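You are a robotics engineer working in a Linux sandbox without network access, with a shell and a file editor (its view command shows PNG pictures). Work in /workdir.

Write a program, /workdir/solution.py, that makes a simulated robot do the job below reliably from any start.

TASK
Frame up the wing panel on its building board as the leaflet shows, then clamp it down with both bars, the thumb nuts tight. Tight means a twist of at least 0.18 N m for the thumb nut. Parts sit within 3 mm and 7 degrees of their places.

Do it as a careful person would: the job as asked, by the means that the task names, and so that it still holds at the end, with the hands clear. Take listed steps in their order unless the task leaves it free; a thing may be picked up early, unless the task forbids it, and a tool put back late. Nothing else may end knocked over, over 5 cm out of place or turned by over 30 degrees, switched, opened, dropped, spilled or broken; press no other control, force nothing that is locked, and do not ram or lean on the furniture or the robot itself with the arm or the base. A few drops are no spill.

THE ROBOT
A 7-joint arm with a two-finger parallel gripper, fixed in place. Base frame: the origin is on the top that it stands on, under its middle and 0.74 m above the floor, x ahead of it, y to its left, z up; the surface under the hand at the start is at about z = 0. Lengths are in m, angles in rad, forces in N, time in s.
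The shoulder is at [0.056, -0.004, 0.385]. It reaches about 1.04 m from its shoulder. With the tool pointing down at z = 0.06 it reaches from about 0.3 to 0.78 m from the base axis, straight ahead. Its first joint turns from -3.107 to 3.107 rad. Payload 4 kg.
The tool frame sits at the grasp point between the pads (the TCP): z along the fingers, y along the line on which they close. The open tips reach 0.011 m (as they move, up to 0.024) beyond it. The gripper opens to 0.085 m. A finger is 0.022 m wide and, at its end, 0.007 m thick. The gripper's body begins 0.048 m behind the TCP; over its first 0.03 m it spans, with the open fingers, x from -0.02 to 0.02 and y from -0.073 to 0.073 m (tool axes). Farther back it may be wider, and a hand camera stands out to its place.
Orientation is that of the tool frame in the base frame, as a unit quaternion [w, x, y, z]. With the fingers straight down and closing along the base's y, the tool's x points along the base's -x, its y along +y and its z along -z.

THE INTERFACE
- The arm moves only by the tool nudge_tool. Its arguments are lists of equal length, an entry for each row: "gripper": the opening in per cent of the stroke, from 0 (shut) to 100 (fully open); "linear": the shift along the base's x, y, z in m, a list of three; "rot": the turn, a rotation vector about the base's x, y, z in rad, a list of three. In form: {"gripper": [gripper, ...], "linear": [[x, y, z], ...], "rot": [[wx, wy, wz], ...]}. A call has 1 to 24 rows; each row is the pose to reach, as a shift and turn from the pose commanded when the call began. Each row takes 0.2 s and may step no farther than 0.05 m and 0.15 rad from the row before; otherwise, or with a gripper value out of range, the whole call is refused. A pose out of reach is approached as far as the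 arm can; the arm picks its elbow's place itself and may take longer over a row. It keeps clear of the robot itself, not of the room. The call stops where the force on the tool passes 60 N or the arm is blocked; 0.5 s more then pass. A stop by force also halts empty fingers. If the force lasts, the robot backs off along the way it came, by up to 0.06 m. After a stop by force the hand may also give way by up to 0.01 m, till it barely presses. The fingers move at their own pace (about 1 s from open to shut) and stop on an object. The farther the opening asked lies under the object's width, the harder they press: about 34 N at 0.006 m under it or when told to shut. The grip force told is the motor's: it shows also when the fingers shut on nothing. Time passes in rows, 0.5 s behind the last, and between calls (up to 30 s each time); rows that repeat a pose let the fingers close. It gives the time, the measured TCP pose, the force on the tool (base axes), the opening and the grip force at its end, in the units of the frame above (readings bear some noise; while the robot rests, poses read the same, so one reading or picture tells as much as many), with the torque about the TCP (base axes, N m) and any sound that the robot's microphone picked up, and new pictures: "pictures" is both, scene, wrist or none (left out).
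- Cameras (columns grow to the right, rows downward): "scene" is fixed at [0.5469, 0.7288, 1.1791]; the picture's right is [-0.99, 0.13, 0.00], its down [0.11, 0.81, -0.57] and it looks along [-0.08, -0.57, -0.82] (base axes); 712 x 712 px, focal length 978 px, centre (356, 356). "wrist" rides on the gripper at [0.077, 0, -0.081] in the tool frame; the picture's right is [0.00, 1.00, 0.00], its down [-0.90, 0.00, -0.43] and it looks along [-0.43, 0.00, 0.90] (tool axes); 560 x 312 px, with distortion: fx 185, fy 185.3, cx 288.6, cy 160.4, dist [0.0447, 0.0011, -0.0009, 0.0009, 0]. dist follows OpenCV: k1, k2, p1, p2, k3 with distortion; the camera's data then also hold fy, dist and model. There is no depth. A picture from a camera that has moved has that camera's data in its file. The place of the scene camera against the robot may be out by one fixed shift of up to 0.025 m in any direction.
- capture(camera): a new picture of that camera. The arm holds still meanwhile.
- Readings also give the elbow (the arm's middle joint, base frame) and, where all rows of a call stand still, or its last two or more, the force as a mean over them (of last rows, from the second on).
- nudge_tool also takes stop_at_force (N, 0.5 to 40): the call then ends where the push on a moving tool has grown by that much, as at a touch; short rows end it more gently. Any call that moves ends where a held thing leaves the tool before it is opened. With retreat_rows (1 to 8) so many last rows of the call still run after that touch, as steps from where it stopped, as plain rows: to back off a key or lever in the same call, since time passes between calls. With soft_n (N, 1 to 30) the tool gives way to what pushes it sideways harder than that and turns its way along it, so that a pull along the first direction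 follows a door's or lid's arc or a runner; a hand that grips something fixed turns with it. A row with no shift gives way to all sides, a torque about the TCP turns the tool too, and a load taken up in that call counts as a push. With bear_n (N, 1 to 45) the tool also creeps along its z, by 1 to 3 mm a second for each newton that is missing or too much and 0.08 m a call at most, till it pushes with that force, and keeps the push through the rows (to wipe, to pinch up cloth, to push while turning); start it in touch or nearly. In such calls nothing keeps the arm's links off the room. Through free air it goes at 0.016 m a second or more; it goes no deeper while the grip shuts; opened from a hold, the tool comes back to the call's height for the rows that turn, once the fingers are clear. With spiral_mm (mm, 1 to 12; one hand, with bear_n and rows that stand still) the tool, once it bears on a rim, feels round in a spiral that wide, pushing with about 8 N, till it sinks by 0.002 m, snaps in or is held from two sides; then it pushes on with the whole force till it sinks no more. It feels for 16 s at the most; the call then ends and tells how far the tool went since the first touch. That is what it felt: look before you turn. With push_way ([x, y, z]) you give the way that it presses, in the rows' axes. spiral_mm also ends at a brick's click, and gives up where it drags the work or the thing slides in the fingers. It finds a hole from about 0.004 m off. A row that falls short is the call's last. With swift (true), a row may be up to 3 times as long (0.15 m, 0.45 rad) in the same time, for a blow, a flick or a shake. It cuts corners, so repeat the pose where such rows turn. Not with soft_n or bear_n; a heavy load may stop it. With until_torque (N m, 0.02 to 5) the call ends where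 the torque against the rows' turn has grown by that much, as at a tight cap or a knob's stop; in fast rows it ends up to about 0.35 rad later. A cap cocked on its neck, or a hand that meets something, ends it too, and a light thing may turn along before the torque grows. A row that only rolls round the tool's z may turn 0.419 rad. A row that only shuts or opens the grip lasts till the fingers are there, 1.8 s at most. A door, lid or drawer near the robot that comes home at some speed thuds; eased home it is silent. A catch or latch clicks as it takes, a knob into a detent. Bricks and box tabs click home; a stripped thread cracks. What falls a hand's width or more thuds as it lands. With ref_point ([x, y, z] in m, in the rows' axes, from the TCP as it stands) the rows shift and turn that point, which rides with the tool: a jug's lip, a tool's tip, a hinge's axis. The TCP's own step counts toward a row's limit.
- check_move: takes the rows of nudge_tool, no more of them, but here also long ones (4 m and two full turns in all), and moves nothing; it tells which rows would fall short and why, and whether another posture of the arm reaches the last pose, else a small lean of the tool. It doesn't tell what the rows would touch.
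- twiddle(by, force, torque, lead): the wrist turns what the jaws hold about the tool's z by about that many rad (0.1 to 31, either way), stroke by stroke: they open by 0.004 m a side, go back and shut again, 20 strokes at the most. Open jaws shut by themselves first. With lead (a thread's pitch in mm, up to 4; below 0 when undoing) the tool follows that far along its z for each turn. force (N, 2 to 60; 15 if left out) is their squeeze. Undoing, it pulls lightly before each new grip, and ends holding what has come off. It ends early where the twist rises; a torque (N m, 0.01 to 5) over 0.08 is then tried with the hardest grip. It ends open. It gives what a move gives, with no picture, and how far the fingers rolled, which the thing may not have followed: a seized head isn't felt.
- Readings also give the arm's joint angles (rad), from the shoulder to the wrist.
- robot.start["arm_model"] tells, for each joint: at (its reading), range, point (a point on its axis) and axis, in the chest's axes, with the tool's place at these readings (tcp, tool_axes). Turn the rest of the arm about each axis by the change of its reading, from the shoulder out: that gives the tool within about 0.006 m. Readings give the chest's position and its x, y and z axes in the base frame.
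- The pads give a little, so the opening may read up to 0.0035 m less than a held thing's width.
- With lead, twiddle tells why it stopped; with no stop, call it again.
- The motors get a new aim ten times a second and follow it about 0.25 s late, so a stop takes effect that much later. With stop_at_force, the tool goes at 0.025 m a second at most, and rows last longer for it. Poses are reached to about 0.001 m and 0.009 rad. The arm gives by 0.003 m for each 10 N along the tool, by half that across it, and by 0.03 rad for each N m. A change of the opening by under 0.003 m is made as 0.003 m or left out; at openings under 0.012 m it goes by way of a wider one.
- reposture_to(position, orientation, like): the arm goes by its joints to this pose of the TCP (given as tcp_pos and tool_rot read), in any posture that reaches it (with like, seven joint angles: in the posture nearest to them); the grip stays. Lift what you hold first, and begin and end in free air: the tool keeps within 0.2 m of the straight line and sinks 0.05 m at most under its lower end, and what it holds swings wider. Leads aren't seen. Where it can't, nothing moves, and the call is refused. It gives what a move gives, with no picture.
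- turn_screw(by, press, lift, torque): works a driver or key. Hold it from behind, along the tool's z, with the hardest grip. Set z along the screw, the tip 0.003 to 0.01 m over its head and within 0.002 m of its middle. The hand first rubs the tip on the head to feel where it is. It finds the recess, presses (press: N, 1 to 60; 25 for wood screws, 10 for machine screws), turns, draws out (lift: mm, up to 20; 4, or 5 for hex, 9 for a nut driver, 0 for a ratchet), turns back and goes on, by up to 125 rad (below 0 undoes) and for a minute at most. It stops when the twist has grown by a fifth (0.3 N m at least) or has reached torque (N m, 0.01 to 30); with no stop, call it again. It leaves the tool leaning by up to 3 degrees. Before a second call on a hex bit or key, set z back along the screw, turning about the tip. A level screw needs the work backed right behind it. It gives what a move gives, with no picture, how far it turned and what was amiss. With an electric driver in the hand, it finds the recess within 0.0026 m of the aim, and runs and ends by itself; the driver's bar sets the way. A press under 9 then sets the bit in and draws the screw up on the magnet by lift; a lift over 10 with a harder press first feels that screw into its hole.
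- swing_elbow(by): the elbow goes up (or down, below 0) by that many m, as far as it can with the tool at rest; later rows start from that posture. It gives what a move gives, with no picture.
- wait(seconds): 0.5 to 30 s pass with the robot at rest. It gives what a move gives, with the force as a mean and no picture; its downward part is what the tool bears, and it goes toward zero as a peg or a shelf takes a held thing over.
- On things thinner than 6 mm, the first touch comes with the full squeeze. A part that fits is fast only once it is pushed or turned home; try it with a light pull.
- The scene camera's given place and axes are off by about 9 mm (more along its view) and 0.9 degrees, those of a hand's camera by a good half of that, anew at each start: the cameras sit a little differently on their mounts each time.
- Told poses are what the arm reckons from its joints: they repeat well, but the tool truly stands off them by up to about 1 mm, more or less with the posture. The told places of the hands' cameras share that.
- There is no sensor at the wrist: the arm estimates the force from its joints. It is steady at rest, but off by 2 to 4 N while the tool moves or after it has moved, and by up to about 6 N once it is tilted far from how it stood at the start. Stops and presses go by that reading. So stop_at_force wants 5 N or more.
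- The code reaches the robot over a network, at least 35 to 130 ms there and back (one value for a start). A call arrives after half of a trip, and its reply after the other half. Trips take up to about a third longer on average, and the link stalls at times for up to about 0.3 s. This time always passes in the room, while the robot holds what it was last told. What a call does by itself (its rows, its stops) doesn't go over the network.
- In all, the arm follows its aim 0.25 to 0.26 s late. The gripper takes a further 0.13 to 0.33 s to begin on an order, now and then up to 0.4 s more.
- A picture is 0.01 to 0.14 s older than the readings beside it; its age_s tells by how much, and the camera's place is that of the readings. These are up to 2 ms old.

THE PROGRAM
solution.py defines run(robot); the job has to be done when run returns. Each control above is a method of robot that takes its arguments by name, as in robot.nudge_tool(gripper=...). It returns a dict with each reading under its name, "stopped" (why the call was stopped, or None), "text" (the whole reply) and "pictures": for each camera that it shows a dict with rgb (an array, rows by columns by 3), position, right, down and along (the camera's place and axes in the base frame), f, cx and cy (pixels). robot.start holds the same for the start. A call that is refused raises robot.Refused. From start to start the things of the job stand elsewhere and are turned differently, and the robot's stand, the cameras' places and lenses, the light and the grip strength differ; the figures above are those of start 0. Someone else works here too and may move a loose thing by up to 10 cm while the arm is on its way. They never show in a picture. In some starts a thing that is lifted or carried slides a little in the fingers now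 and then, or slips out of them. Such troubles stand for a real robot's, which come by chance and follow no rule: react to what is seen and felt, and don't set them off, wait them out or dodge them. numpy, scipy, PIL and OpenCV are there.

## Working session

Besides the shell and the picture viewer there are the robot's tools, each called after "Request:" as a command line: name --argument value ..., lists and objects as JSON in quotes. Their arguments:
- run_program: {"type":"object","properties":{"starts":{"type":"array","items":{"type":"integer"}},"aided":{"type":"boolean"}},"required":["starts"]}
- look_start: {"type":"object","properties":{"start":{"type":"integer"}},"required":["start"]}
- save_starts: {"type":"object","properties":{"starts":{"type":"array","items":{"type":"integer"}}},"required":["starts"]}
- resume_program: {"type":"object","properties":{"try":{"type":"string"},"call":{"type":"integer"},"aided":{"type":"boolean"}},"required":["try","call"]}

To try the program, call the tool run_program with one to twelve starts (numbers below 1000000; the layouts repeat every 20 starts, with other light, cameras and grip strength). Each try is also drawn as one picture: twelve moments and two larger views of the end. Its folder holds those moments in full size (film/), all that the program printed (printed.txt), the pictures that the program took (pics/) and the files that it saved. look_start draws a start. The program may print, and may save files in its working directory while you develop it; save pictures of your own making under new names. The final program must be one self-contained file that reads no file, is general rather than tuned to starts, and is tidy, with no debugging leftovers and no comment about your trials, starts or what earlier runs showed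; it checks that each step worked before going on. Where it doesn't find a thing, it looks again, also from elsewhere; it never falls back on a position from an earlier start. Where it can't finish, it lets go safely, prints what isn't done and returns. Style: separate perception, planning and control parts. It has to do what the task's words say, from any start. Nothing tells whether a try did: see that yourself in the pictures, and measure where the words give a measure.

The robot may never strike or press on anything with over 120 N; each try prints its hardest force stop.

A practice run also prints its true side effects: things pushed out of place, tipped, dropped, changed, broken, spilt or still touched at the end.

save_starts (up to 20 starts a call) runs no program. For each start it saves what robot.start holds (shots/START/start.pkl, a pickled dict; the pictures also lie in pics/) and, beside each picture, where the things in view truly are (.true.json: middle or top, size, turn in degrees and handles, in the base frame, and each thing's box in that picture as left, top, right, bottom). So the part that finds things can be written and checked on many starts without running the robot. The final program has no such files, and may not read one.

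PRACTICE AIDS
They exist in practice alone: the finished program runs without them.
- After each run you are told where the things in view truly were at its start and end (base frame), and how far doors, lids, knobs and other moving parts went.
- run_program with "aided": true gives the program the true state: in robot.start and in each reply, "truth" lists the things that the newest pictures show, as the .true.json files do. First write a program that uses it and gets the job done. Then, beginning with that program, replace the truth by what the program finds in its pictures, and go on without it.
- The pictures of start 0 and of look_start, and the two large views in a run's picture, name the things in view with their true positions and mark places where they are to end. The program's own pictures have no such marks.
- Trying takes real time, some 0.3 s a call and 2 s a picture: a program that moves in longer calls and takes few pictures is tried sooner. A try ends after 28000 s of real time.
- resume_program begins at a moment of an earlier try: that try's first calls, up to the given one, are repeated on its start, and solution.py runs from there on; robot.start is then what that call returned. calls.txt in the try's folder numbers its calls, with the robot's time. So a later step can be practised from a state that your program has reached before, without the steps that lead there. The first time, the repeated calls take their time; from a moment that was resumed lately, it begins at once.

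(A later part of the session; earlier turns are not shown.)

```bash
cd /workdir; cat src/c_perception.py
```

```text
# ======================================================================================
# Perception
# ======================================================================================

# A picture with the readings beside it: the tool's told pose, the joint angles and the opening.
Shot = namedtuple("Shot", "camera picture tool joints opening")


def told_camera(picture):
    return pose_from_axes(picture["position"], [picture[key] for key in ("right", "down", "along")])


def project(picture, camera, points):
    """The pixels of points, and which of them are within the picture."""
    local = (points - camera[:3, 3]) @ camera[:3, :3]
    x, y = np.moveaxis(local[..., :2] / np.maximum(local[..., 2:], 1e-3), -1, 0)
    k1, k2, p1, p2, k3 = picture.get("dist", np.zeros(5))
    r2 = np.minimum(x * x + y * y, 9.0)
    radial = 1 + r2 * (k1 + r2 * (k2 + r2 * k3))
    column = picture["cx"] + picture["f"] * (x * radial + 2 * p1 * x * y + p2 * (r2 + 2 * x * x))
    row = picture["cy"] + picture.get("fy", picture["f"]) * (
        y * radial + p1 * (r2 + 2 * y * y) + 2 * p2 * x * y)
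    height, width = picture["rgb"].shape[:2]
    within = (local[..., 2] > 0.02) & (column > 3) & (column < width - 4)
    return np.stack([column, row], axis=-1), within & (row > 3) & (row < height - 4)


def sample(image, pixels):
    return ndimage.map_coordinates(image, [pixels[..., 1], pixels[..., 0]], order=1, mode="nearest")


def ground_grid(middle, half_size, step):
    xs, ys = (centre + np.arange(-half, half, step) for centre, half in zip(middle, half_size))
    return np.stack(np.broadcast_arrays(xs[None, :], ys[:, None], 0.0), axis=-1)


def rectify(image, pixels):
    return cv2.remap(image, pixels.astype(np.float32), None, cv2.INTER_LINEAR)


def peaks(profiles, offsets):
    """The place and height of each profile's top, and whether that lies clear of the ends."""
    rows = np.arange(len(profiles))
    best = profiles.argmax(axis=1)
    inner = np.clip(best, 1, len(offsets) - 2)
    before, top, after = (profiles[rows, inner + k] for k in (-1, 0, 1))
    shift = np.clip(0.5 * (before - after) / (before - 2 * top + after - 1e-12), -1, 1)
    return offsets[inner] + shift * (offsets[1] - offsets[0]), top, best == inner


def jacobian(function):
    """The derivative of a function of a small twist."""
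    here = function(np.zeros(6))
    return np.stack([(function(1e-6 * axis) - here) / 1e-6 for axis in np.eye(6)], axis=-1)


def robust_step(slopes, misses, scale, noise, prior_miss, prior_spread):
    """The step that best removes the misses, with outliers discounted, and its information."""
    step = np.zeros(slopes.shape[1])
    for _ in range(8):
        weights = 1 / (1 + ((misses - slopes @ step) / scale) ** 2) ** 2 / noise ** 2
        information = slopes.T @ (slopes * weights[:, None]) + np.diag(prior_spread ** -2.0)
        step = np.linalg.solve(information,
                               slopes.T @ (weights * misses) + prior_miss / prior_spread ** 2)
    return step, information


class Plan:
    """Finds the building board in a picture by what is printed on it."""

    Sighting = namedtuple("Sighting", "camera information matches")
    STEP = 3 * MM

    def __init__(self):
        marks = [(x, y, 1, 0, width) for x, width in RIB_LINES for y in range(-47, 48, 4)
                 if all(abs(y - line) > 4 for line, _ in SPAN_LINES)]
        marks += [(x, y, 0, 1, width) for y, width in SPAN_LINES for x in range(-183, 152, 4)
                  if abs(x - RIB_STATIONS).min() > 5 and min(abs(x - s) for s in POST_STATIONS) > 8]
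        marks = np.array(marks, float)
        self.points = np.insert(marks[:, :2], 2, BOARD_TOP, axis=1) * MM
        self.across = np.insert(marks[:, 2:4], 2, 0, axis=1)
        self.half_widths = marks[:, 4] * MM / 2
        self.template, self.template_corner = self._draw()

    def _draw(self):
        """The board from above, as warmth and lightness."""
        corner = np.array([BOARD_X[0], BOARD_Y[0]]) - 9
        image = np.zeros((BOARD_Y[1] + 9 - corner[1], BOARD_X[1] + 9 - corner[0], 2), np.float32)

        def fill(xs, ys, look):
            (left, top), (right, bottom) = np.round(np.c_[xs, ys] - corner).astype(int)
            image[top:bottom, left:right] = look

        image[:] = -0.05, 0.55
        fill(BOARD_X, BOARD_Y, (0.45, 0.55))
        inset = np.array([BOARD_RIM, -BOARD_RIM])
        fill(BOARD_X + inset, BOARD_Y + inset, (0, 1))
        for y, width in SPAN_LINES:
            fill((-197, 157), (y - width / 2, y + width / 2), (-0.13, 0.85))
        for x, width in RIB_LINES:
            fill((x - width / 2, x + width / 2), (-51, 51), (0.4 if x < -130 else -0.3, 0.45))
        for block in JIG_BLOCKS:
            low, high = block.corners.min(axis=0) / MM, block.corners.max(axis=0) / MM
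            fill((low[0], high[0]), (low[1], high[1]), (-0.35, 0.6))
        shrink = MM / self.STEP
        small = cv2.resize(image, None, fx=shrink, fy=shrink, interpolation=cv2.INTER_AREA)
        return self._sharpened(small), (corner + 0.5 / shrink) * MM

    @staticmethod
    def _sharpened(image):
        band = cv2.GaussianBlur(image, (0, 0), 1.0) - cv2.GaussianBlur(image, (0, 0), 5.0)
        return band * np.float32([1, 0.25])

    def _guesses(self, picture, camera, middle, radius, yaws, lifts):
        """The best matching camera poses, for a board turned by any of the yaws."""
        rgb = cv2.GaussianBlur(picture["rgb"].astype(np.float32), (0, 0), 0.8)
        light = rgb.mean(axis=2)
        looks = np.dstack([(rgb[..., 0] - rgb[..., 2]) / (rgb[..., 0] + rgb[..., 2] + 40),
                           light / np.percentile(light, 98)]).astype(np.float32)
        grid = ground_grid((0, 0), (radius + 0.23, radius + 0.11), self.STEP) + BOARD_TOP * MM * Z
        guesses = []
        for yaw, lift in itertools.product(yaws, lifts):
            frame = pose((*middle, lift), yaw * Z)
            pixels, _ = project(picture, inv(frame) @ camera, grid)
            scores = cv2.matchTemplate(self._sharpened(rectify(looks, pixels)), self.template,
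                                       cv2.TM_CCORR)
            _, score, _, (column, row) = cv2.minMaxLoc(scores)
            board = frame @ pose((*(grid[row, column, :2] - self.template_corner), 0))
            guesses.append((score, inv(board) @ camera))
        return [guess for _, guess in sorted(guesses, key=lambda entry: -entry[0])[:4]]

    def _measure(self, picture, camera, reach):
        """Which marks are seen, where, and the picture's direction across each."""
        red = picture["rgb"][..., 0] / np.float32(255)
        along = np.cross(self.across, Z)
        pixels, within = project(picture, camera, self.points)
        zoom = norm(project(picture, camera, self.points + MM * self.across)[0] - pixels, axis=1)
        offsets = np.linspace(-reach, reach, 41)

        def shade(place):
            line = self.points[:, None] + self.across[:, None] * (place[:, None] + offsets)[..., None]
            return sum(sample(red, project(picture, camera, line + k * MM * along[:, None])[0])
                       for k in (-1.2, 0, 1.2)) / 3

        margin = np.maximum(0.6, 0.8 / np.maximum(zoom, 0.2)) * MM
        sides = np.array([shade(side * (self.half_widths + margin))
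                          - shade(side * (self.half_widths - margin)) for side in (1, -1)])
        depth = ndimage.gaussian_filter1d(sides.sum(axis=0), 0.4 * MM / np.ptp(offsets[:2]), axis=1)
        place, _, clear = peaks(depth, offsets)
        weak, strong = np.sort(sides[:, np.arange(len(depth)), depth.argmax(axis=1)], axis=0)
        seen = within & clear & (zoom > 0.4) & (weak > 0.03) & (weak > 0.55 * strong)
        found = (self.points + self.across * place[:, None])[seen]
        pixels = project(picture, camera, found)[0]
        tangents = unit(project(picture, camera, found + MM * along[seen])[0] - pixels)
        return seen, pixels, tangents[:, ::-1] * (1, -1)

    def refine(self, picture, camera, reaches=(7, 4, 2, 1.5, 1.5)):
        """The camera's pose that puts the plan's lines on the picture's, or None."""
        for reach in reaches:
            seen, pixels, normals = self._measure(picture, camera, reach * MM)
            if seen.sum() < 60:
                return None

            def places(twist):
                shown = project(picture, camera @ twisted(twist), self.points[seen])[0]
                return ((shown - pixels) * normals).sum(axis=1)

            slopes, misses = jacobian(places), -places(np.zeros(6))
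            step, information = robust_step(slopes, misses, 0.4 * reach, 0.4, np.zeros(6),
                                            np.full(6, 0.03))
            camera = camera @ twisted(step)
        good = np.abs(misses - slopes @ step) < 0.4
        if min((good & (self.across[seen, axis] > 0)).sum() for axis in (0, 1)) < 35:
            return None
        return self.Sighting(camera, information, good.sum())

    def search(self, picture, camera, middle, radius, yaws, lifts=(0,)):
        """The best sighting of a board within a radius of the middle, or None."""
        sightings = [self.refine(picture, guess)
                     for guess in self._guesses(picture, camera, middle, radius, yaws, lifts)]
        return max(filter(None, sightings), key=lambda sighting: sighting.matches, default=None)

    @staticmethod
    def paper_colour(sightings):
        """The colour of bare paper in pairs of a shot and a sighting."""
        spots = np.array([(x, y, BOARD_TOP) for x in RIB_STATIONS[:-1] + 19
                          for y in (-40, -11, 14, 40) if x not in POST_STATIONS]) * MM
        colours = []
        for shot, seen in sightings:
            pixels, within = project(shot.picture, seen.camera, spots)
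            columns, rows = pixels[within].round().astype(int).T
            colours.extend(shot.picture["rgb"][rows, columns].astype(float))
        colours = np.array([colour for colour in colours if colour.min() > 0.75 * colour.max() > 60])
        unclipped = colours[colours.max(axis=1) < 250]
        colours = unclipped if len(unclipped) >= 8 else colours
        return np.median(colours / colours[:, 1:2], axis=0) * np.median(colours[:, 1])


class Calibration:
    """Where the board stands, how the hand's camera sits, and how far the joints read off."""

    # Spreads of the camera's mount, of the board's pose and of the joints' offsets.
    SPREAD = np.r_[[0.007] * 3, [0.01] * 3, 0.03, 0.03, 0.0005, 0.0003, 0.0003, 0.05, [0.0015] * 7]
    SIGHTING_FLOOR = np.diag(np.r_[[0.0001] * 3, [0.0003] * 3] ** 2)

    def __init__(self, chain, board):
        self.chain, self.board = chain, board
        self.mount, self.offsets = np.eye(4), np.zeros(7)
        self.scene_camera = None
        self.white = {}

    def from_told(self, joints):
        """Takes told poses at about these joint angles to the board frame."""
        tool, slopes = self.chain.forward(joints)
        error = slopes @ self.offsets
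        return inv(self.board) @ pose(tool[:3, 3] + error[:3], error[3:]) @ pose(-tool[:3, 3])

    def camera(self, shot):
        if shot.camera == "scene":
            return self.scene_camera
        return self.from_told(shot.joints) @ told_camera(shot.picture) @ self.mount

    def fit(self, sightings):
        """Fits itself to pairs of a wrist shot and a sighting; gives each pair's miss."""
        level = pose((*self.board[:2, 3], 0), heading_of(self.board[:3, 0]) * Z)
        weights = [np.linalg.cholesky(inv(inv(seen.information) + self.SIGHTING_FLOOR)).T
                   for _, seen in sightings]

        def misses(scaled):
            values = scaled * self.SPREAD
            self.mount, self.offsets = twisted(values[:6]), values[12:]
            self.board = level @ twisted(values[6:12])
            return [twist_of(inv(seen.camera) @ self.camera(shot)) for shot, seen in sightings]

        def residuals(scaled):
            return np.concatenate([w @ miss for w, miss in zip(weights, misses(scaled))] + [scaled])

        best = least_squares(residuals, np.zeros(len(self.SPREAD)), diff_step=None).x
        best = least_squares(residuals, best, loss="soft_l1", f_scale=2.0).x
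        return norm(np.array(misses(best))[:, :3], axis=1)


class View:
    """A calibrated picture, with the paints that make the parts stand out from their ground."""

    def __init__(self, shot, calibration):
        self.picture, self.camera = shot.picture, calibration.camera(shot)
        self.eye = self.camera[:3, 3]
        self.tool = calibration.from_told(shot.joints) @ shot.tool
        self.rgb = cv2.GaussianBlur(shot.picture["rgb"].astype(np.float32), (0, 0), 0.5)
        self.rgb /= calibration.white[shot.camera]
        red, green, blue = np.moveaxis(self.rgb, -1, 0)
        rival = np.maximum(red, blue)
        self.paints = {"warm": (red - blue) / (red + blue + 0.4),
                       "green": 1.5 * (green - rival) / (green + rival + 0.4)}
        hand = finger_prisms(round(shot.opening, 3)) + (HAND_BODY if shot.camera == "scene" else [])
        self.hand = Solids(placed(hand, self.tool))
        self.hand_mask = self.mask(placed(hand, self.tool), 2)

    def project(self, points):
        return project(self.picture, self.camera, points)

    def without(self, image, solids):
        """An image of this view, blank (NaN) where it shows the hand or the solids."""
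        return np.where(self.hand_mask | self.mask(solids, 2), np.float32(np.nan), image)

    def mask(self, solids, grow):
        """The pixels that placed prisms cover, widened by some pixels."""
        covered = np.zeros(self.rgb.shape[:2], np.uint8)
        shares = np.linspace(0, 1, 9)[:, None, None]
        for prism, at in solids:
            starts, ends = (apply(at, [edge[k] for edge in prism.edges]) for k in (0, 1))
            points = starts + shares * (ends - starts)
            ahead = (points - self.eye) @ self.camera[:3, 2] > 0.01
            pixels = np.clip(self.project(points)[0], -2000, 2000).round().astype(np.int32)
            pieces = [pixels[k:k + 2][ahead[k:k + 2]] for k in range(8)]
            if np.ptp(prism.corners, axis=0).max() < 0.15:
                pieces = [pixels[ahead]]
            for piece in pieces:
                if len(piece) > 2:
                    cv2.fillConvexPoly(covered, cv2.convexHull(piece), 1)
        return cv2.dilate(covered, np.ones((2 * grow + 1,) * 2, np.uint8)) > 0



class Surroundings:
    """What may hide a part in a picture, or stand behind it in the same paint."""

    def __init__(self, parts, paint):
        self.alike = Solids(BROWN_PATCHES + solids_of(p for p in parts if p.kind.paint == paint))
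        self.hiding = Solids(BOARD + solids_of(parts))


class Outline:
    """The points of a part's silhouette that a view shows against a plain ground."""

    LEAST_CONTRAST = 0.035

    def __init__(self, view, part, surroundings):
        kind, self.view, self.paint = part.kind, view, view.paints[part.kind.paint]
        rays = kind.points - apply(inv(part.pose), view.eye)
        rim = ((kind.faces * rays).sum(axis=1) < 0) != ((kind.other_faces * rays).sum(axis=1) < 0)
        outward = unit(np.cross(rays, kind.tangents))
        outward *= np.sign((outward * (kind.faces + kind.other_faces)).sum(axis=1))[:, None]
        rim &= view.project(apply(part.pose, kind.points))[1]
        points, outward = kind.points[rim], outward[rim]
        pixel = norm(rays[rim], axis=1, keepdims=True) / view.picture["f"]
        inner, outer = (apply(part.pose, points + k * pixel * outward) - view.eye for k in (-1, 2))
        plain = np.isinf(Solids(part.solids).entry(view.eye, outer).min(axis=0))
        plain &= np.isinf(surroundings.alike.entry(view.eye, outer, 0.7 * MM).min(axis=0))
        for solids, ray in itertools.product((surroundings.hiding, view.hand), (inner, outer)):
            plain &= solids.entry(view.eye, ray, 0.5 * MM).min(axis=0) > 0.985
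        self.points, self.outward = points[plain], outward[plain]
        self.tangents = kind.tangents[rim][plain]

    def measure(self, at, reach):
        """How many pixels out each edge lies, whether it shows, and its motion with the part."""
        here, along, out = (self.view.project(apply(at, self.points + 0.2 * MM * way))[0]
                            for way in (0, self.tangents, self.outward))
        normals = unit(along - here)[:, ::-1] * (1, -1)
        zoom = ((out - here) * normals).sum(axis=1, keepdims=True) / (0.2 * MM)
        normals *= np.sign(zoom)
        offsets = np.arange(-reach - 1, reach + 1.1, 0.5)
        profiles = sample(self.paint, here[:, None] + offsets[:, None] * normals[:, None])
        drops, offsets = profiles[:, :-4] - profiles[:, 4:], offsets[2:-2]
        places, contrast, clear = peaks(drops * (1 - 0.3 * (offsets / reach) ** 2), offsets)
        for _ in range(2):
            places += self._off_middle(here + places[:, None] * normals, normals)
        slopes = np.abs(zoom) * np.hstack([self.outward, np.cross(self.points, self.outward)])
        return places, clear & (contrast > self.LEAST_CONTRAST), slopes

    def _off_middle(self, pixels, normals):
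        """How far beyond each pixel the colour is halfway from the part's to the ground's."""
        line = pixels[:, None] + np.linspace(-1.5, 1.5, 5)[:, None] * normals[:, None]
        colours = np.stack([sample(self.view.rgb[..., k], line) for k in range(3)], axis=-1)
        change = colours[:, 0] - colours[:, -1]
        middle = colours[:, 1:-1].mean(axis=1) - colours[:, [0, -1]].mean(axis=1)
        return np.clip(3 * (middle * change).sum(axis=1) / (norm(change, axis=1) ** 2 + 0.003), -0.5, 0.5)


Fit = namedtuple("Fit", "part support matches doubt")


def fit_part(guess, views, others, spread, reaches=(6, 4, 2.5, 2.5)):
    """Moves a guessed part onto its edges in the views, by about the spread (in its own axes).

    support is the share of its outline that the views bear out; doubt is what is left of the spread.
    """
    surroundings = Surroundings(others, guess.kind.paint)
    spread = np.r_[spread, [0.4] * len(views)]
    at, swell = guess.pose, np.zeros(len(views))
    for reach in reaches:
        outlines = [Outline(view, Part(guess.kind, at), surroundings) for view in views]
        places, shown, slopes = map(np.concatenate, zip(*(o.measure(at, reach) for o in outlines)))
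        which = np.repeat(np.eye(len(views)), [len(o.points) for o in outlines], axis=0)
        slopes, misses = np.hstack([slopes, which]), places - which @ swell
        step, information = robust_step(slopes[shown], misses[shown], 0.45 * reach, 0.8,
                                        np.r_[twist_of(inv(at) @ guess.pose), -swell], spread)
        at, swell = at @ twisted(step[:6]), swell + step[6:]
    good = shown & (np.abs(misses - slopes @ step) < 0.9)
    return Fit(Part(guess.kind, at), good.sum() / max(len(good), 1), good.sum(),
               np.sqrt(np.diag(inv(information)))[:6])


def rest_fit(guess, views, others, play):
    """Fits a part that lies within some play of a guess, and as squarely as the views allow."""
    kind, at = guess.kind, guess.pose
    spread = np.r_[[play] * 3, [play / max(kind.length / 2, 0.04)] * 3]
    spread[3 + kind.along] = 3 * DEG
    fits = [fit_part(guess, views, others, spread)]
    for axis in (kind.along, kind.across):
        lean = wrapped(4 * np.arctan2(at[2, (axis + 1) % 3], at[2, (axis + 2) % 3])) / 4
        if abs(lean) > 15 * DEG or abs(at[2, axis]) > 0.9:
            break
        at = at @ pose(turn=-lean * np.eye(3)[axis])
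        spread[3 + axis] = 0.01 * DEG
        fits.append(fit_part(Part(kind, at), views, others, spread))
    return max(zip(fits, (0, 0.12, 0.17)), key=lambda pair: pair[0].support + pair[1])[0]


def best_views(part, views, count):
    """The views that show the most of a part, and show it largest."""
    points = apply(part.pose, part.kind.points[::3])

    def worth(view):
        pixels, within = view.project(points)
        columns, rows = pixels[within].astype(int).T
        return (~view.hand_mask[rows, columns] / norm(points[within] - view.eye, axis=1) ** 2).sum()

    return sorted(views, key=worth, reverse=True)[:count]


def lay_flat(views, images, grid):
    """Each view's image on a level grid of points; blank (NaN) where it has no steep look at them."""
    coarse, flats = grid[::4, ::4], []
    for view, image in zip(views, images):
        pixels, within = view.project(coarse)
        pixels[~within | (unit(view.eye - coarse)[..., 2] < 0.55)] = np.nan
        pixels = cv2.warpAffine(np.float32(pixels), np.diag([4.0, 4, 0])[:2], grid.shape[1::-1],
                                borderValue=(np.nan,) * 2)
        flats.append(np.where(np.isnan(pixels[..., 0]), np.nan, rectify(image, pixels)))
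    return np.array(flats)


def consensus(flats, share):
    """The value that all but a share of the flats reach; blank where under two have one."""
    count = np.isfinite(flats).sum(axis=0)
    level = np.take_along_axis(np.sort(flats, axis=0), np.int32(count * share)[None], axis=0)[0]
    return np.where(count >= 2, level, np.nan)


Blob = namedtuple("Blob", "middle heading length width")


def find_blobs(views, paint, known, middle, half_size, heights):
    """Patches at the given heights that have the paint in most of the views that see them."""
    step = 1.5 * MM
    grid = ground_grid(middle, half_size, step)
    images = [view.without(view.paints[paint], BROWN_PATCHES + solids_of(known)) for view in views]
    blobs = []
    for height in heights:
        level = consensus(lay_flat(views, images, grid + height * Z), 0.25)
        for least in (0.035, 0.07, 0.14):
            contours, _ = cv2.findContours(np.uint8(level > least), cv2.RETR_EXTERNAL,
                                           cv2.CHAIN_APPROX_NONE)
            for centre, sides, angle in map(cv2.minAreaRect, contours):
                blobs.append(Blob(grid[0, 0] + (*np.multiply(centre, step), height),
                                  (angle + 90 * (sides[1] > sides[0])) * DEG,
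                                  (max(sides) + 1) * step, (min(sides) + 1) * step))
    return [blob for blob in blobs if blob.length > 0.015]


def redness_of(blob, views):
    """Where a blob's hue lies between yellow (0) and red (1)."""
    points = blob.middle + np.linspace(-0.4, 0.4, 25)[:, None] * blob.length * direction(blob.heading)
    colours = [np.zeros((1, 3))]
    for view in views:
        pixels, within = view.project(points)
        columns, rows = pixels[within & (unit(view.eye - points)[:, 2] > 0.8)].round().astype(int).T
        colours.append(view.rgb[rows, columns][view.paints["warm"][rows, columns] > 0.1])
    red, green, blue = np.concatenate(colours).sum(axis=0)
    return (red - green) / (red - blue + 1e-9)


def stances(kind, blob, rolls):
    """The ways in which a part may fill a blob; first comes the one most as on the board."""
    yaw = wrapped(2 * (blob.heading - kind.along * np.pi / 2)) / 2
    turns = [pose(blob.middle, (yaw + flip) * Z) @ pose(turn=roll * np.eye(3)[kind.along])
             for roll in rolls for flip in (0, np.pi)]
    unlike = []
    for turn in turns:
        if not any(np.allclose(turn, other @ twin) for other in unlike for twin in kind.symmetries):
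            unlike.append(turn)
    return unlike


def identify(blobs, kinds, views, known, rolls=(0,), sway=2 * DEG):
    """The parts of the given kinds that the blobs turn out to be, rolled by any of the rolls."""
    found = []
    spread = [6 * MM] * 3 + [sway, sway, 4 * DEG]
    for kind in sorted(kinds, key=lambda kind: -kind.length):
        widths = [kind.width * abs(np.cos(roll)) + kind.height * abs(np.sin(roll)) for roll in rolls]
        tried = []
        for blob in sorted(blobs, key=lambda blob: abs(blob.length - kind.length - 3 * MM)):
            if (abs(blob.length - kind.length) > 9 * MM + 0.01 * kind.length
                    or not min(widths) - 5 * MM < blob.width < max(widths) + 13 * MM
                    or sum(norm((blob.middle - other)[:2]) < 9 * MM for other in tried) >= 5
                    or any(part.covers(blob.middle) for part in found)
                    or not kind.redness[0] < redness_of(blob, views) < kind.redness[1]):
                continue
            tried.append(blob.middle)
            guesses = [Part(kind, at) for at in stances(kind, blob, rolls)]
            chosen = best_views(guesses[0], views, 7)
            fits = [fit_part(guess, chosen, known + found, spread) for guess in guesses]
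            best = max(fits, key=lambda fit: fit.support + 0.12 * (fit is fits[0]))
            if best.support > 0.55 and best.matches > 30:
                found.append(best.part)
    return found


def find_parts(kinds, views, known, middle, half_size, heights, **freedom):
    """The parts of the given kinds that the views show in an area, other than the known ones."""
    found = []
    for paint in sorted({kind.paint for kind in kinds}):
        blobs = find_blobs(views, paint, known, middle, half_size, heights)
        found += identify(blobs, [kind for kind in kinds if kind.paint == paint], views,
                          known + found, **freedom)
    return found


def find_leaflet(views, beyond):
    """Where the leaflet's foot runs along the table and where it ends, or None.

    Its footprint is where no view shows the table's own tint.
    """
    grid = ground_grid((0.15, beyond + 0.08), (0.35, 0.08), 2 * MM)
    images = [view.without(cv2.blur(view.paints["warm"], (3, 3)), []) for view in views]
    tint = consensus(lay_flat(views, images, grid), 0.0)
    foreign = np.nan_to_num(tint - np.nanpercentile(tint, 30), nan=1) > 0.03
    rows = np.flatnonzero(foreign[:, 50:150].mean(axis=1) < 0.5)
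    if not len(rows) or rows[-1] > len(grid) - 10:
        return None
    band = foreign[rows[-1] + 2:rows[-1] + 9].mean(axis=0)
    x, y, _ = grid[rows[-1] + 1, np.cumsum(band - 0.5).argmax()]
    return y, x


def is_bare(views, spot, half_size):
    """Whether the views show plain table, and nothing else, around a spot."""
    grid = ground_grid(spot[:2], np.add(half_size, 5 * MM), 2 * MM)
    images = [view.without(np.log(view.rgb[..., 2] + 0.05), []) for view in views]
    steps = np.hypot(*np.gradient(lay_flat(views, images, grid), axis=(1, 2)))
    return bool((consensus(steps, 0.5)[1:-5, 1:-5] < 0.07).all())
```

```bash
cd /workdir; cat src/d_planning.py src/e_control.py
```

```text
# ======================================================================================
# Planning
# ======================================================================================

class Chain:
    """The arm's kinematics, in the base frame."""

    def __init__(self, start):
        model, chest = start["arm_model"], np.array(start["chest position"])
        self.home = np.array(model["at"])
        self.points, self.axes = np.array(model["point"]) + chest, unit(np.array(model["axis"]))
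        self.limits = np.array(model["range"])
        self.tool = pose_from_axes(model["tcp"] + chest, model["tool_axes"])
        self.shoulder = np.r_[self.points[0, :2], self.points[1, 2]]

    def forward(self, joints):
        """The tool's pose, and its motion for a turn of each joint."""
        link, points, axes = np.eye(4), [], []
        for point, axis, angle in zip(self.points, self.axes, joints - self.home):
            points.append(apply(link, point))
            axes.append(link[:3, :3] @ axis)
            link = link @ pose(point, axis * angle) @ pose(-point)
        tool = link @ self.tool
        return tool, np.vstack([np.cross(axes, tool[:3, 3] - points).T, np.transpose(axes)])

    def posture(self, goal):
        """Joint angles with the elbow up that bring the tool to a pose, or None."""
        bearing = heading_of(apply(goal, WRIST) - self.shoulder)
        roll = wrapped(heading_and_tilt(goal)[0] - bearing)
        joints = np.array([bearing, 0.8, 0, 1.8, 0, 0.6, roll])
        for _ in range(80):
            tool, slopes = self.forward(joints)
            miss = np.r_[goal[:3, 3] - tool[:3, 3], turn_of(goal @ inv(tool))]
            if norm(miss) < 1e-3:
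                return joints
            step = slopes.T @ np.linalg.solve(slopes @ slopes.T + 1e-4 * np.eye(6), miss)
            joints = np.clip(joints + step / max(1, norm(step) / 0.4), *(self.limits.T * 0.98))
        return None


def misfit(part, seat):
    """How far the ends of a part are from where they belong, and by how much it is turned."""
    kind = part.kind
    if kind is NUT:
        return norm(part.middle - seat.middle), np.arccos(min(part.pose[2, 2], 1))
    return min((norm(apply(part.pose @ twin, kind.ends) - apply(seat.pose, kind.ends), axis=1).max(),
                norm(turn_of(inv(seat.pose) @ part.pose @ twin))) for twin in kind.symmetries)


def floor_under(point):
    on_board = BOARD_X[0] < point[0] / MM < BOARD_X[1] and BOARD_Y[0] < point[1] / MM < BOARD_Y[1]
    return BOARD_TOP * MM if on_board else 0.0


def grip_on(kind, spot, heading, lean):
    """The tool's pose in a part's frame, with the pads down to a spot and leaning along themselves."""
    depth = kind.height / 2 - spot[2]
    sine, cosine = abs(np.sin(lean)) + 1e-9, np.cos(lean)
    inset = (min(depth / sine, FINGER_WIDTH) * cosine - depth * sine / cosine) / 2
    low_side = -X if lean > 0 else X
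    corner = tool_pose(spot, heading) @ pose(inset * low_side, lean * Y)
    return corner @ pose(-FINGER_WIDTH / 2 * low_side - tip_reach(kind.width) * Z)


# grip is the tool's pose in the frame of the held part; pick is its pose as the fingers shut.
Grasp = namedtuple("Grasp", "grip pick opening")


class Workspace:
    """Which poses the hand can take over the table, and the ways between them."""

    SPAN = 0.256, 0.725
    ROLL = 2.6
    TRAVEL_HEIGHT = 0.1
    SIGHT = np.array([-np.sin(10 * DEG), 0, np.cos(10 * DEG)])

    def __init__(self, chain, board, leaflet):
        self.shoulder = apply(inv(board), chain.shoulder)
        self.leaflet = leaflet
        self.fixtures = Solids(placed(ROBOT_STAND, inv(board)) + backdrop(*leaflet))

    def is_on_table(self, point):
        foot, end = self.leaflet
        return point[1] < foot - 5 * MM or point[0] > end

    def stretch(self, tool):
        """The wrist's distance and bearing from the shoulder, and the hand's roll on the arm."""
        wrist = apply(tool, WRIST) - self.shoulder
        bearing = heading_of(wrist)
        return norm(wrist), bearing, wrapped(heading_and_tilt(tool)[0] - bearing)

    def reaches(self, tool):
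        span, _, roll = self.stretch(tool)
        return self.SPAN[0] < span < self.SPAN[1] and abs(roll) < self.ROLL

    def is_clear(self, tool, opening, margin=8 * MM):
        return self.fixtures.gap(HAND_BODY + finger_prisms(opening), tool) > margin

    def viewpoint(self, target, heading, tilt, distance):
        """A pose that looks at a target, as near to a heading and tilt as the arm can, or None."""
        outward = np.cross(-Z, direction(heading_of(target - self.shoulder)))
        options = itertools.product(np.arange(-40, 66, 5), np.arange(-150, 181, 30), (0, 0.04, 0.1))
        for lean, turn, back in sorted(options, key=lambda o: abs(o[0]) + abs(o[1]) / 4 + 300 * o[2]):
            tool = tool_pose(target, heading + turn * DEG, tilt + lean * DEG * outward)
            tool = tool @ pose(-EYE - (distance + back) * self.SIGHT)
            if tool[2, 3] > self.TRAVEL_HEIGHT and self.reaches(tool) and self.is_clear(tool, STROKE):
                return tool
        return None

    def sweep(self, start, goal, last_joint):
        """Poses from start to goal: straight, unless that would fold or wind up the arm."""
        (span, bearing, roll), (end_span, end_bearing, end_roll) = map(self.stretch, (start, goal))
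        (heading, tilt), (_, end_tilt) = map(heading_and_tilt, (start, goal))
        if abs(roll) > self.ROLL - 0.4 and abs(last_joint) > 1.5:
            roll = last_joint + wrapped(roll - last_joint)
        turn = end_roll - roll + wrapped(end_bearing - bearing)
        shift = goal[:3, 3] - start[:3, 3]
        count = int(max(norm(shift) / 0.036, (abs(turn) + norm(end_tilt - tilt)) / 0.1)) + 1
        least_span = min(span, end_span, self.SPAN[0] + 0.01)
        poses = []
        for share in np.arange(1, count) / count:
            tool = tool_pose(start[:3, 3] + share * shift, heading + share * turn,
                             tilt + share * (end_tilt - tilt))
            wrist = apply(tool, WRIST) - self.shoulder
            missing = np.sqrt(max(least_span ** 2 - wrist[2] ** 2, 0)) - norm(wrist[:2])
            poses.append(pose(max(missing, 0) * direction(heading_of(wrist))) @ tool)
        return poses + [goal]

    def route(self, start, goal, opening, last_joint):
        """Poses that lead up from the start, across and down to the goal."""
        for height in self.TRAVEL_HEIGHT + np.arange(0, 0.26, 0.05):
            first, last = (raised(tool, max(height - tool[2, 3], 0)) for tool in (start, goal))
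            hub = moved_to(last, np.array([0, 0, max(height, last[2, 3])]))
            direct = self.sweep(first, last, last_joint)
            for across in (direct, self.sweep(first, hub, last_joint) + self.sweep(hub, last, 0)):
                if all(self.is_clear(tool, opening, 2 * MM) for tool in across[1:]):
                    eased = [raised(start, rise) for rise in (8 * MM, 20 * MM)
                             if start[2, 3] + rise < first[2, 3]]
                    return [*eased, first, *across, goal]
        raise Trouble("there is no clear way for the hand")

    def holds(self, part, most_lean):
        """Ways to take a part by its sides, the plainest first, as a grip and a picking pose."""
        kind = part.kind
        along = np.eye(3)[kind.along]
        is_round = kind is NUT
        headings = heading_of(along) + np.arange(0, 360, 15 if is_round else 180) * DEG
        rolls = {h: abs(self.stretch(part.pose @ tool_pose(kind.hold, h))[2]) for h in headings}
        leans = [lean for lean in np.arange(-50, 51, 2.5) if abs(lean) <= most_lean]
        slides = [0] if is_round else [0, 3, -3, 6, -6, 12, -12, 24, -24, 38, -38]
        skews = [0] if is_round else [0, 3, -3, 6, -6, 9, -9]

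        def cost(option):
            heading, lean, slide, skew = option
            return 4 * rolls[heading] + abs(lean) + abs(slide) + 6 * abs(skew)

        for option in sorted(itertools.product(headings, leans, slides, skews), key=cost):
            heading, lean, slide, skew = option
            spot = kind.hold + slide * MM * along
            spot[2] += max(floor_under(part.middle) - apply(part.pose, spot)[2], 0)
            if abs(spot @ along) < kind.length / 3:
                grip = grip_on(kind, spot, heading, lean * DEG)
                yield grip, part.pose @ pose(spot, skew * DEG * along) @ pose(-spot) @ grip

    def grasp(self, part, others, goals, most_lean=50):
        """A grasp that can take the part and leave it at one of the goals; and that goal."""
        things = Solids(placed([*JIG_BLOCKS, *POSTS]) + solids_of(others))
        ground = Solids(TABLE + BOARD[:1])
        width = round(part.kind.width, 3)

        def can_go(tool):
            return self.reaches(tool) and self.reaches(moved_to(tool, np.r_[tool[:2, 3], 0.1]))

        def has_room(tool, opening):
            fingers = finger_prisms(opening)
            return (things.gap(fingers, tool) > 0.3 * MM and ground.gap(fingers, tool) > -2 * MM
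                    and self.is_clear(tool, opening, 3 * MM))

        for grip, pick in self.holds(part, most_lean):
            if can_go(pick):
                for spare, goal in itertools.product((11 * MM, 7 * MM, 4 * MM), goals):
                    if (can_go(goal @ grip) and has_room(pick, width + spare)
                            and has_room(goal @ grip, width + min(spare, 7 * MM))):
                        return Grasp(grip, pick, width + spare), goal
        return None, None


# ======================================================================================
# Control
# ======================================================================================

class Dropped(Trouble):
    """The part is not in the fingers."""


class FellShort(Trouble):
    """The arm did not get to its aim."""


class Arm:
    """Moves the hand through poses in the board frame."""

    ROW_SHIFT, ROW_TURN, CALL_ROWS = 0.04, 0.11, 18

    def __init__(self, robot):
        self.robot, self.reading = robot, robot.start
        self.chain = Chain(robot.start)
        self.calibration = self.space = None
        self.aim, self.opening = self.told, STROKE

    @property
    def told(self):
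        turn = Rotation.from_quat(np.roll(self.reading["tool_rot"], -1))
        return pose(self.reading["tcp_pos"], turn.as_rotvec())

    @property
    def joints(self):
        return np.array(self.reading["joint angles"])

    @property
    def tool(self):
        return self.calibration.from_told(self.joints) @ self.told

    @property
    def width(self):
        return self.reading["width"]

    def shoot(self, camera="wrist"):
        picture = self.robot.capture(camera=camera)["pictures"][camera]
        return Shot(camera, picture, self.told, self.joints, self.width)

    def _take(self, reading, aim=None):
        """Takes in the reply to a move; gives False if the move was stopped."""
        self.reading, stopped = reading, reading["stopped"]
        self.aim = self.told if stopped or aim is None else aim
        if stopped and "left the tool" in stopped:
            raise Dropped("it slipped out of the fingers")
        return not stopped

    def _nudge(self, aims, **guards):
        reading = self.robot.nudge_tool(
            gripper=[100 * self.opening / STROKE] * len(aims),
            linear=[(aim[:3, 3] - self.aim[:3, 3]).tolist() for aim in aims],
            rot=[turn_of(aim @ inv(self.aim)).tolist() for aim in aims], **guards)
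        return self._take(reading, None if "bear_n" in guards else aims[-1])

    def follow(self, poses, step=ROW_SHIFT, settle=0, **guards):
        """Goes through the poses; gives False if one of the guards ended the move."""
        to_told = inv(self.calibration.from_told(self.joints))
        aims, last = [], self.aim
        for goal in (to_told @ tool for tool in poses):
            shift, turn = goal[:3, 3] - last[:3, 3], turn_of(goal @ inv(last))
            count = int(np.ceil(max(norm(shift) / step, norm(turn) / self.ROW_TURN) - 0.002))
            aims += [moved_to(pose(turn=share * turn) @ last, last[:3, 3] + share * shift)
                     for share in np.arange(1, count + 1) / count]
            last = aims[-1] if aims else last
        aims += [last] * settle
        for first in range(0, len(aims), self.CALL_ROWS):
            if not self._nudge(aims[first:first + self.CALL_ROWS], **guards):
                if guards:
                    return False
                raise Trouble(f"the arm was stopped: {self.reading['stopped']}")
            lag = twist_of(inv(self.aim) @ self.told)
            if norm(lag[:3]) > 0.012 or norm(lag[3:]) > 0.07:
                self.aim = self.told
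                raise FellShort("the arm fell short of its aim")
        return True

    def travel(self, goal):
        """Goes to a pose by way of the free air over the table."""
        try:
            self.follow(self.space.route(self.tool, goal, self.opening, self.joints[-1]), settle=1)
        except FellShort:
            self.unwind()
            self.follow(self.space.route(self.tool, goal, self.opening, self.joints[-1]), settle=1)

    def unwind(self):
        """Rises and takes an easy posture over the board."""
        rise = max(0.3 - self.tool[2, 3], 0)
        with contextlib.suppress(FellShort):
            self.follow([raised(self.tool, rise)])
        bearing = heading_of(-self.space.shoulder)
        goal = self.calibration.board @ tool_pose((0, 0, 0.3), bearing)
        self._take(self.robot.reposture_to(
            position=goal[:3, 3].tolist(), like=self.chain.posture(goal).tolist(),
            orientation=np.roll(Rotation.from_matrix(goal[:3, :3]).as_quat(), 1).tolist()), goal)

    def lift_elbow(self):
        if abs(self.joints[2]) > 0.5:
            self._take(self.robot.swing_elbow(by=0.3), self.aim)

    def settle_at(self, goal):
        """Goes straight to a pose nearby and takes out what the readings show to be amiss."""
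        for attempt in range(4):
            self.follow([goal], step=0.02, settle=1)
            shift = self.calibration.board[:3, :3] @ (goal - self.tool)[:3, 3]
            turn = turn_of(goal @ inv(self.tool))
            if np.abs(shift).max() < 0.6 * MM and np.abs(turn).max() < 0.005:
                return
            self.aim = self.told

    def touch(self, goal, force=9):
        """Creeps to a pose, or until it meets something; gives how far it stays off."""
        self.follow([goal], step=3 * MM, stop_at_force=force)
        return norm((self.tool - goal)[:3, 3])

    def feel_in(self, width, force):
        """Bears down and feels round in a spiral until what it holds sinks in."""
        self._nudge([self.aim] * 2, bear_n=force, spiral_mm=width / MM, push_way=[0, 0, -1])

    def rub(self, shifts, force):
        """Presses down while it goes through level shifts from where it stands."""
        here = self.tool
        self.follow([pose(shift) @ here for shift in shifts], step=2 * MM, settle=1,
                    bear_n=force, push_way=[0, 0, -1])

    def set_opening(self, opening):
        self.opening = float(np.clip(opening, 0, STROKE))
        self._nudge([self.aim] * 2)

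    def twiddle(self, **settings):
        self._take(self.robot.twiddle(**settings))
        self.opening = round(self.width, 3)
        return self.reading["text"]
```

```bash
cd /workdir; cat src/f_lookout.py src/g_builder.py
```

```text
class Lookout:
    """Takes the camera round, and keeps track of where the parts are."""

    # Looks at the empty board: where along it, the camera's side, and its tilt to that side.
    BOARD_LOOKS = [(-0.1, 180, 0), (0.03, 180, -22), (0.03, 180, 22), (0.1, 135, 0), (0.1, 90, 0),
                   (0, 90, 20), (-0.1, 90, 0), (-0.1, 45, 0), (-0.03, 0, 22), (-0.03, 0, -15),
                   (0.1, 0, 0)]
    # Looks at the table all round the board: where, and the camera's side.
    TABLE_LOOKS = [(0.24, 0.05, 90), (0.33, 0.05, 90), (0.36, -0.03, 0), (0.44, 0.05, 90),
                   (0.44, 0.21, 90), (0.39, 0.32, 0), (0.33, 0.33, 90), (0.32, 0.21, 90),
                   (0.19, 0.21, 90), (0.05, 0.21, 90), (-0.09, 0.21, 90), (-0.22, 0.2, 90),
                   (-0.34, 0.18, 90), (-0.34, 0.05, 90), (-0.24, 0.05, 90)]
    TABLE_AREA = (0.04, 0.14), (0.52, 0.3)
    # The room left to the leaflet until it has been seen: the line of its foot, and its end.
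    LEAFLET_ROOM = 0.28, 0.27
    HEIGHTS = np.arange(6, 27, 4) * MM
    ANY_HEIGHTS = np.arange(2, 59, 4) * MM
    ANY_ROLLS = np.array([0, 90, -90, 45, -45, 135, -135, 180]) * DEG

    def __init__(self, arm):
        self.arm, self.plan = arm, Plan()
        self.parts, self.table_views = [], []

    def view(self, camera="wrist"):
        return View(self.arm.shoot(camera), self.arm.calibration)

    def others(self, part):
        return [other for other in self.parts if other is not part]

    def shots_of(self, looks):
        """A shot for each target, heading, tilt and distance that the arm can get to."""
        for target, heading, tilt, distance in looks:
            goal = self.arm.space.viewpoint(np.array(target), heading, np.array(tilt), distance)
            if goal is not None:
                self.arm.lift_elbow()
                self.arm.travel(goal)
                yield self.arm.shoot()

    def views_of(self, looks):
        return [View(shot, self.arm.calibration) for shot in self.shots_of(looks)]

    def find_board(self):
        """Finds the board roughly, in either camera; gives the scene camera's shot and sighting."""
        arm, yaws = self.arm, np.arange(0, 360, 4) * DEG
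        for camera in ("scene", "wrist", "scene", "wrist"):
            shot = arm.shoot(camera)
            seen = self.plan.search(shot.picture, told_camera(shot.picture), (0.35, 0), 0.45, yaws)
            if seen:
                board = told_camera(shot.picture) @ inv(seen.camera)
                return pose((*board[:2, 3], 0), heading_of(board[:3, 0]) * Z)
        raise Trouble("the building board was not found")

    def calibrate(self):
        """Finds the board and the cameras' true places; gives the shots that were taken."""
        arm = self.arm
        calibration = arm.calibration = Calibration(arm.chain, self.find_board())
        arm.space = Workspace(arm.chain, calibration.board, self.LEAFLET_ROOM)
        looks = [((0, 0, 0), 90 * DEG, 0 * Z, 0.33)] + [
            ((x, 0.01, 0), side * DEG, tilt * DEG * direction((side + 90) * DEG), 0.2)
            for x, side, tilt in self.BOARD_LOOKS]
        shots, sightings = [], []
        for shot in self.shots_of(looks):
            shots.append(shot)
            sightings += self.sight_board(shot, 0.03 if sightings else 0.09)
            if sightings:
                calibration.fit(sightings)
                arm.space = Workspace(arm.chain, calibration.board, self.LEAFLET_ROOM)
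        if len(sightings) < 6:
            raise Trouble("the building board was not seen well enough")
        for shot in self.shots_of(((x, y, 0), side * DEG, 0 * Z, 0.21) for x, y, side in self.TABLE_LOOKS):
            shots.append(shot)
            sightings += self.sight_board(shot, 0.015)
        misses = calibration.fit(sightings)
        calibration.fit([pair for pair, miss in zip(sightings, misses) if miss < 3 * MM])
        calibration.white["wrist"] = self.plan.paper_colour(sightings)
        shot = arm.shoot("scene")
        camera = inv(calibration.board) @ told_camera(shot.picture)
        seen = self.plan.search(shot.picture, camera, (0, 0), 0.08, np.array([-4, 0, 4]) * DEG)
        if seen:
            calibration.scene_camera = seen.camera
            calibration.white["scene"] = self.plan.paper_colour([(shot, seen)])
        return shots

    def sight_board(self, shot, radius):
        seen = self.plan.search(shot.picture, self.arm.calibration.camera(shot), (0, 0), radius,
                                np.array([-4, 0, 4]) * DEG, (-0.01, 0, 0.01))
        return [(shot, seen)] if seen else []

    def survey(self):
        """Finds the board, the leaflet and the parts."""
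        arm = self.arm
        views = self.table_views = [View(shot, arm.calibration) for shot in self.calibrate()]
        leaflet = find_leaflet(views, self.LEAFLET_ROOM[0] - 0.03) or self.LEAFLET_ROOM
        arm.space = Workspace(arm.chain, arm.calibration.board, leaflet)
        kinds = list(dict.fromkeys(seat.kind for seat in SEATS))
        found = find_parts(kinds, views, [], *self.TABLE_AREA, self.HEIGHTS)
        self.parts = [part for part in found if arm.space.is_on_table(part.middle)]
        for part in self.parts:
            part.pose = rest_fit(part, best_views(part, views, 9), self.others(part), 2 * MM).part.pose

    def search(self, kind, known, near):
        """Looks for a part of a kind that is not among the known ones: near a spot, then all over."""
        freedom = dict(rolls=self.ANY_ROLLS if kind.along else (0,), sway=12 * DEG)
        views = []
        for radius in (0.05, 0.12):
            spots = [np.r_[near[:2], 0] + radius * direction(angle * DEG) for angle in (0, 90, 180, 270)]
            views += self.views_of((spot, 90 * DEG, 0 * Z, 0.22) for spot in spots)
            found = self.on_table(find_parts([kind], views, known, near[:2], (0.3, 0.22),
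                                             self.ANY_HEIGHTS, **freedom))
            if found:
                return found
        for turn, distance in ((0, 0.21), (45, 0.26)):
            views += self.views_of(((x, y, 0), (side + turn) * DEG, 0 * Z, distance)
                                   for x, y, side in self.TABLE_LOOKS + [(x, -0.05, 90) for x in (-0.15, 0, 0.15)])
            found = self.on_table(find_parts([kind], views, known, *self.TABLE_AREA,
                                             self.ANY_HEIGHTS, **freedom))
            if found:
                return found
        raise Trouble(f"no {kind.name} was found")

    def on_table(self, parts):
        return [part for part in parts if self.arm.space.is_on_table(part.middle)]

    def inspect(self, part):
        """Views of a part from both sides, at both ends if it is long."""
        kind = part.kind
        along = unit(part.pose[:3, kind.along] * (1, 1, 0))
        along *= np.sign(along @ self.arm.tool[:3, 0]) or 1
        reach = kind.length / 2 - 0.02
        looks = [(reach, 1), (reach, -1), (-reach, -1), (-reach, 1)] if reach > 0.1 else [(0, 1), (0, -1)]
        return self.views_of((part.middle + shift * along + side * 0.09 * np.cross(Z, along),
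                              heading_of(along), 0 * Z, 0.17) for shift, side in looks)

    def locate(self, part, views=()):
        """Finds out where a part is now, by looking where it should be, and then further afield."""
        fit = rest_fit(part, [*views, *self.inspect(part)], self.others(part), 3 * MM)
        if fit.support < 0.6 or fit.matches < 20:
            found = self.search(part.kind, self.others(part), part.middle)
            part.pose = min(found, key=lambda other: norm(other.middle - part.middle)).pose
            fit = rest_fit(part, self.inspect(part), self.others(part), 2 * MM)
        part.pose = fit.part.pose


class Builder:
    """Puts the parts in their seats, one by one."""

    HOVER = 24 * MM
    ATTEMPTS = 8
    # Where to aim, across and along a part, each time that it does not go in.
    PROBES = np.array([(0, 0), (1, 0), (-1, 0), (0, 1.5), (0, -1.5), (0, 0), (1.5, 1), (-1.5, -1),
                       (-1.5, 1), (1.5, -1), (0, 3), (0, -3)]) * MM
    TIP_DROP = 6.5 * MM
    PITCH, TORQUE = 1.0, 0.3

    def __init__(self, robot):
        self.arm = Arm(robot)
        self.lookout = Lookout(self.arm)
        self.seated = []

    def build(self, seats):
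        for seat in seats:
            self.install(seat)

    def choose(self, seat):
        """The loose part of the seat's kind that lies nearest to it."""
        lookout = self.lookout
        loose = [p for p in lookout.parts if p.kind is seat.kind and p not in self.seated]
        if not loose:
            loose = lookout.search(seat.kind, lookout.parts, seat.middle)
            lookout.parts += loose
        return min(loose, key=lambda part: norm(part.middle - seat.middle))

    def install(self, seat):
        part, probes = self.choose(seat), itertools.cycle(self.PROBES)
        put_in = {TIP_BLOCK: self.set_tip, BAR: self.set_bar, NUT: self.screw_on}.get(seat.kind, self.slot_in)
        for _ in range(self.ATTEMPTS):
            try:
                put_in(part, seat, probes)
            except Dropped:
                self.withdraw(self.arm.opening)
            self.lookout.locate(part, [self.lookout.view()])
            distance, angle = misfit(part, seat)
            if distance < 3 * MM and angle < 7 * DEG:
                part.pose = seat.pose
                self.seated.append(part)
                return
        raise Trouble(f"the {seat.kind.name} would not go home")

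    def withdraw(self, opening):
        """Opens the fingers and lifts them clear."""
        self.arm.set_opening(opening)
        tool = self.arm.tool
        self.arm.follow([raised(tool, max(self.arm.space.TRAVEL_HEIGHT - tool[2, 3], 0))], step=0.02)

    def pick(self, part, goals, **limits):
        """Takes up a part so that it can go to one of the goals; gives the grip and that goal."""
        arm, lookout, kind = self.arm, self.lookout, part.kind
        for _ in range(3):
            grasp, goal = arm.space.grasp(part, lookout.others(part), goals, **limits)
            if grasp is None:
                raise Trouble(f"the {kind.name} cannot be taken from where it lies")
            arm.lift_elbow()
            arm.opening = grasp.opening
            arm.travel(grasp.pick @ pose(-0.03 * Z))
            spread = [2 * MM, 2 * MM, 0.3 * MM, 0.2 * DEG, 0.2 * DEG, 2 * MM / max(kind.length, 0.1)]
            fit = fit_part(part, [lookout.view()], lookout.others(part), spread)
            if fit.support > 0.5 and fit.matches > 10:
                break
            lookout.locate(part)
        pick = fit.part.pose @ inv(part.pose) @ grasp.pick
        part.pose = fit.part.pose
        arm.settle_at(pick @ pose(-0.02 * Z))
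        if arm.touch(pick) > 2 * MM:
            raise Dropped("the fingers met something on the way")
        arm.set_opening(0)
        if not kind.width - 4.5 * MM < arm.width < kind.width + 2 * MM or arm.width < 0.3 * MM:
            arm.opening = grasp.opening
            raise Dropped("the fingers did not shut on it")
        slip = apply(inv(pick), arm.tool[:3, 3])
        return grasp.grip @ pose((slip[0], 0, slip[2])), goal

    def held(self, part, grip):
        """The grip, with any slide along the pads that the camera shows."""
        arm, kind = self.arm, part.kind
        part.pose = arm.tool @ inv(grip)
        spread = np.array([0.1 * MM] * 3 + [0.02 * DEG] * 3)
        spread[kind.along] = 3 * MM
        if kind is NUT:
            spread[kind.across] = 3 * MM
        fit = fit_part(part, [self.lookout.view()], self.lookout.others(part), spread, (9, 5, 2.5))
        return inv(fit.part.pose) @ arm.tool

    @contextlib.contextmanager
    def holding(self, part, goals, **limits):
        """Takes a part to just over one of the goals; gives the tool's pose for that goal.

        When the block ends, the part is let go.
        """
        arm, kind = self.arm, part.kind
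        grip, goal = self.pick(part, goals, **limits)
        try:
            if kind.length < 0.2:
                aside = -10 * MM * np.sign(goal[0, 3]) * X
                arm.travel(pose(aside + 45 * MM * Z) @ goal @ grip)
                grip = self.held(part, grip)
            else:
                arm.travel(raised(goal @ grip, self.HOVER))
            if arm.width < 0.3 * MM:
                raise Dropped("the fingers are empty")
            yield goal @ grip
        finally:
            part.pose = arm.tool @ inv(grip)
        self.withdraw(kind.width + 7 * MM)
        if misfit(part, Part(kind, goal))[0] < 4 * MM:
            part.pose = goal

    def lower(self, tool, kind, probe, depth):
        """Lowers the held part onto its goal; gives how far the tool stays over it."""
        shift = probe[0] * np.eye(3)[kind.across] + probe[1] * np.eye(3)[kind.along]
        aim = pose(shift) @ tool
        if self.arm.tool[2, 3] < aim[2, 3] + self.HOVER - 2 * MM:
            self.arm.follow([moved_to(self.arm.tool, np.r_[self.arm.tool[:2, 3], aim[2, 3] + self.HOVER])], step=0.008)
        self.arm.settle_at(raised(aim, self.HOVER))
        self.arm.touch(raised(aim, -depth), 12)
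        return self.arm.tool[2, 3] - aim[2, 3]

    def slot_in(self, part, seat, probes):
        """Lowers a strip or a rib into its slots.

        Outside the combs it is not pressed, for that would lever the spars out.
        """
        depth = 2 * MM if POST_STATIONS[0] < seat.middle[0] / MM < POST_STATIONS[1] else 0
        with self.holding(part, [seat.pose @ twin for twin in part.kind.symmetries]) as tool:
            for probe in itertools.islice(probes, 5):
                if self.lower(tool, part.kind, probe, depth) < 5.5 * MM:
                    break

    def set_tip(self, part, seat, probes):
        """Starts the tip block on the spars' tabs, as low as the last rib lets the finger go."""
        with self.holding(part, [raised(seat.pose, self.TIP_DROP)]) as tool:
            self.lower(tool, part.kind, next(probes), 0)
        part.pose = seat.pose

    def set_bar(self, part, seat, probes):
        with self.holding(part, [seat.pose @ twin for twin in part.kind.symmetries]) as tool:
            if self.lower(tool, part.kind, (0, 0), 1 * MM) > 5 * MM:
                self.arm.feel_in(3 * MM, 10)

    def screw_on(self, part, seat, probes):
        arm = self.arm
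        start = raised(seat.pose, STUD_TOP * MM + NUT.height / 2 - seat.middle[2])
        goals = [start @ pose(turn=angle * Z) for angle in np.arange(0, 360, 30) * DEG]
        with self.holding(part, goals, most_lean=0) as tool:
            self.lower(tool, part.kind, next(probes), 2 * MM)
            for _ in range(4):
                arm.twiddle(by=31, lead=self.PITCH, torque=self.TORQUE)
```

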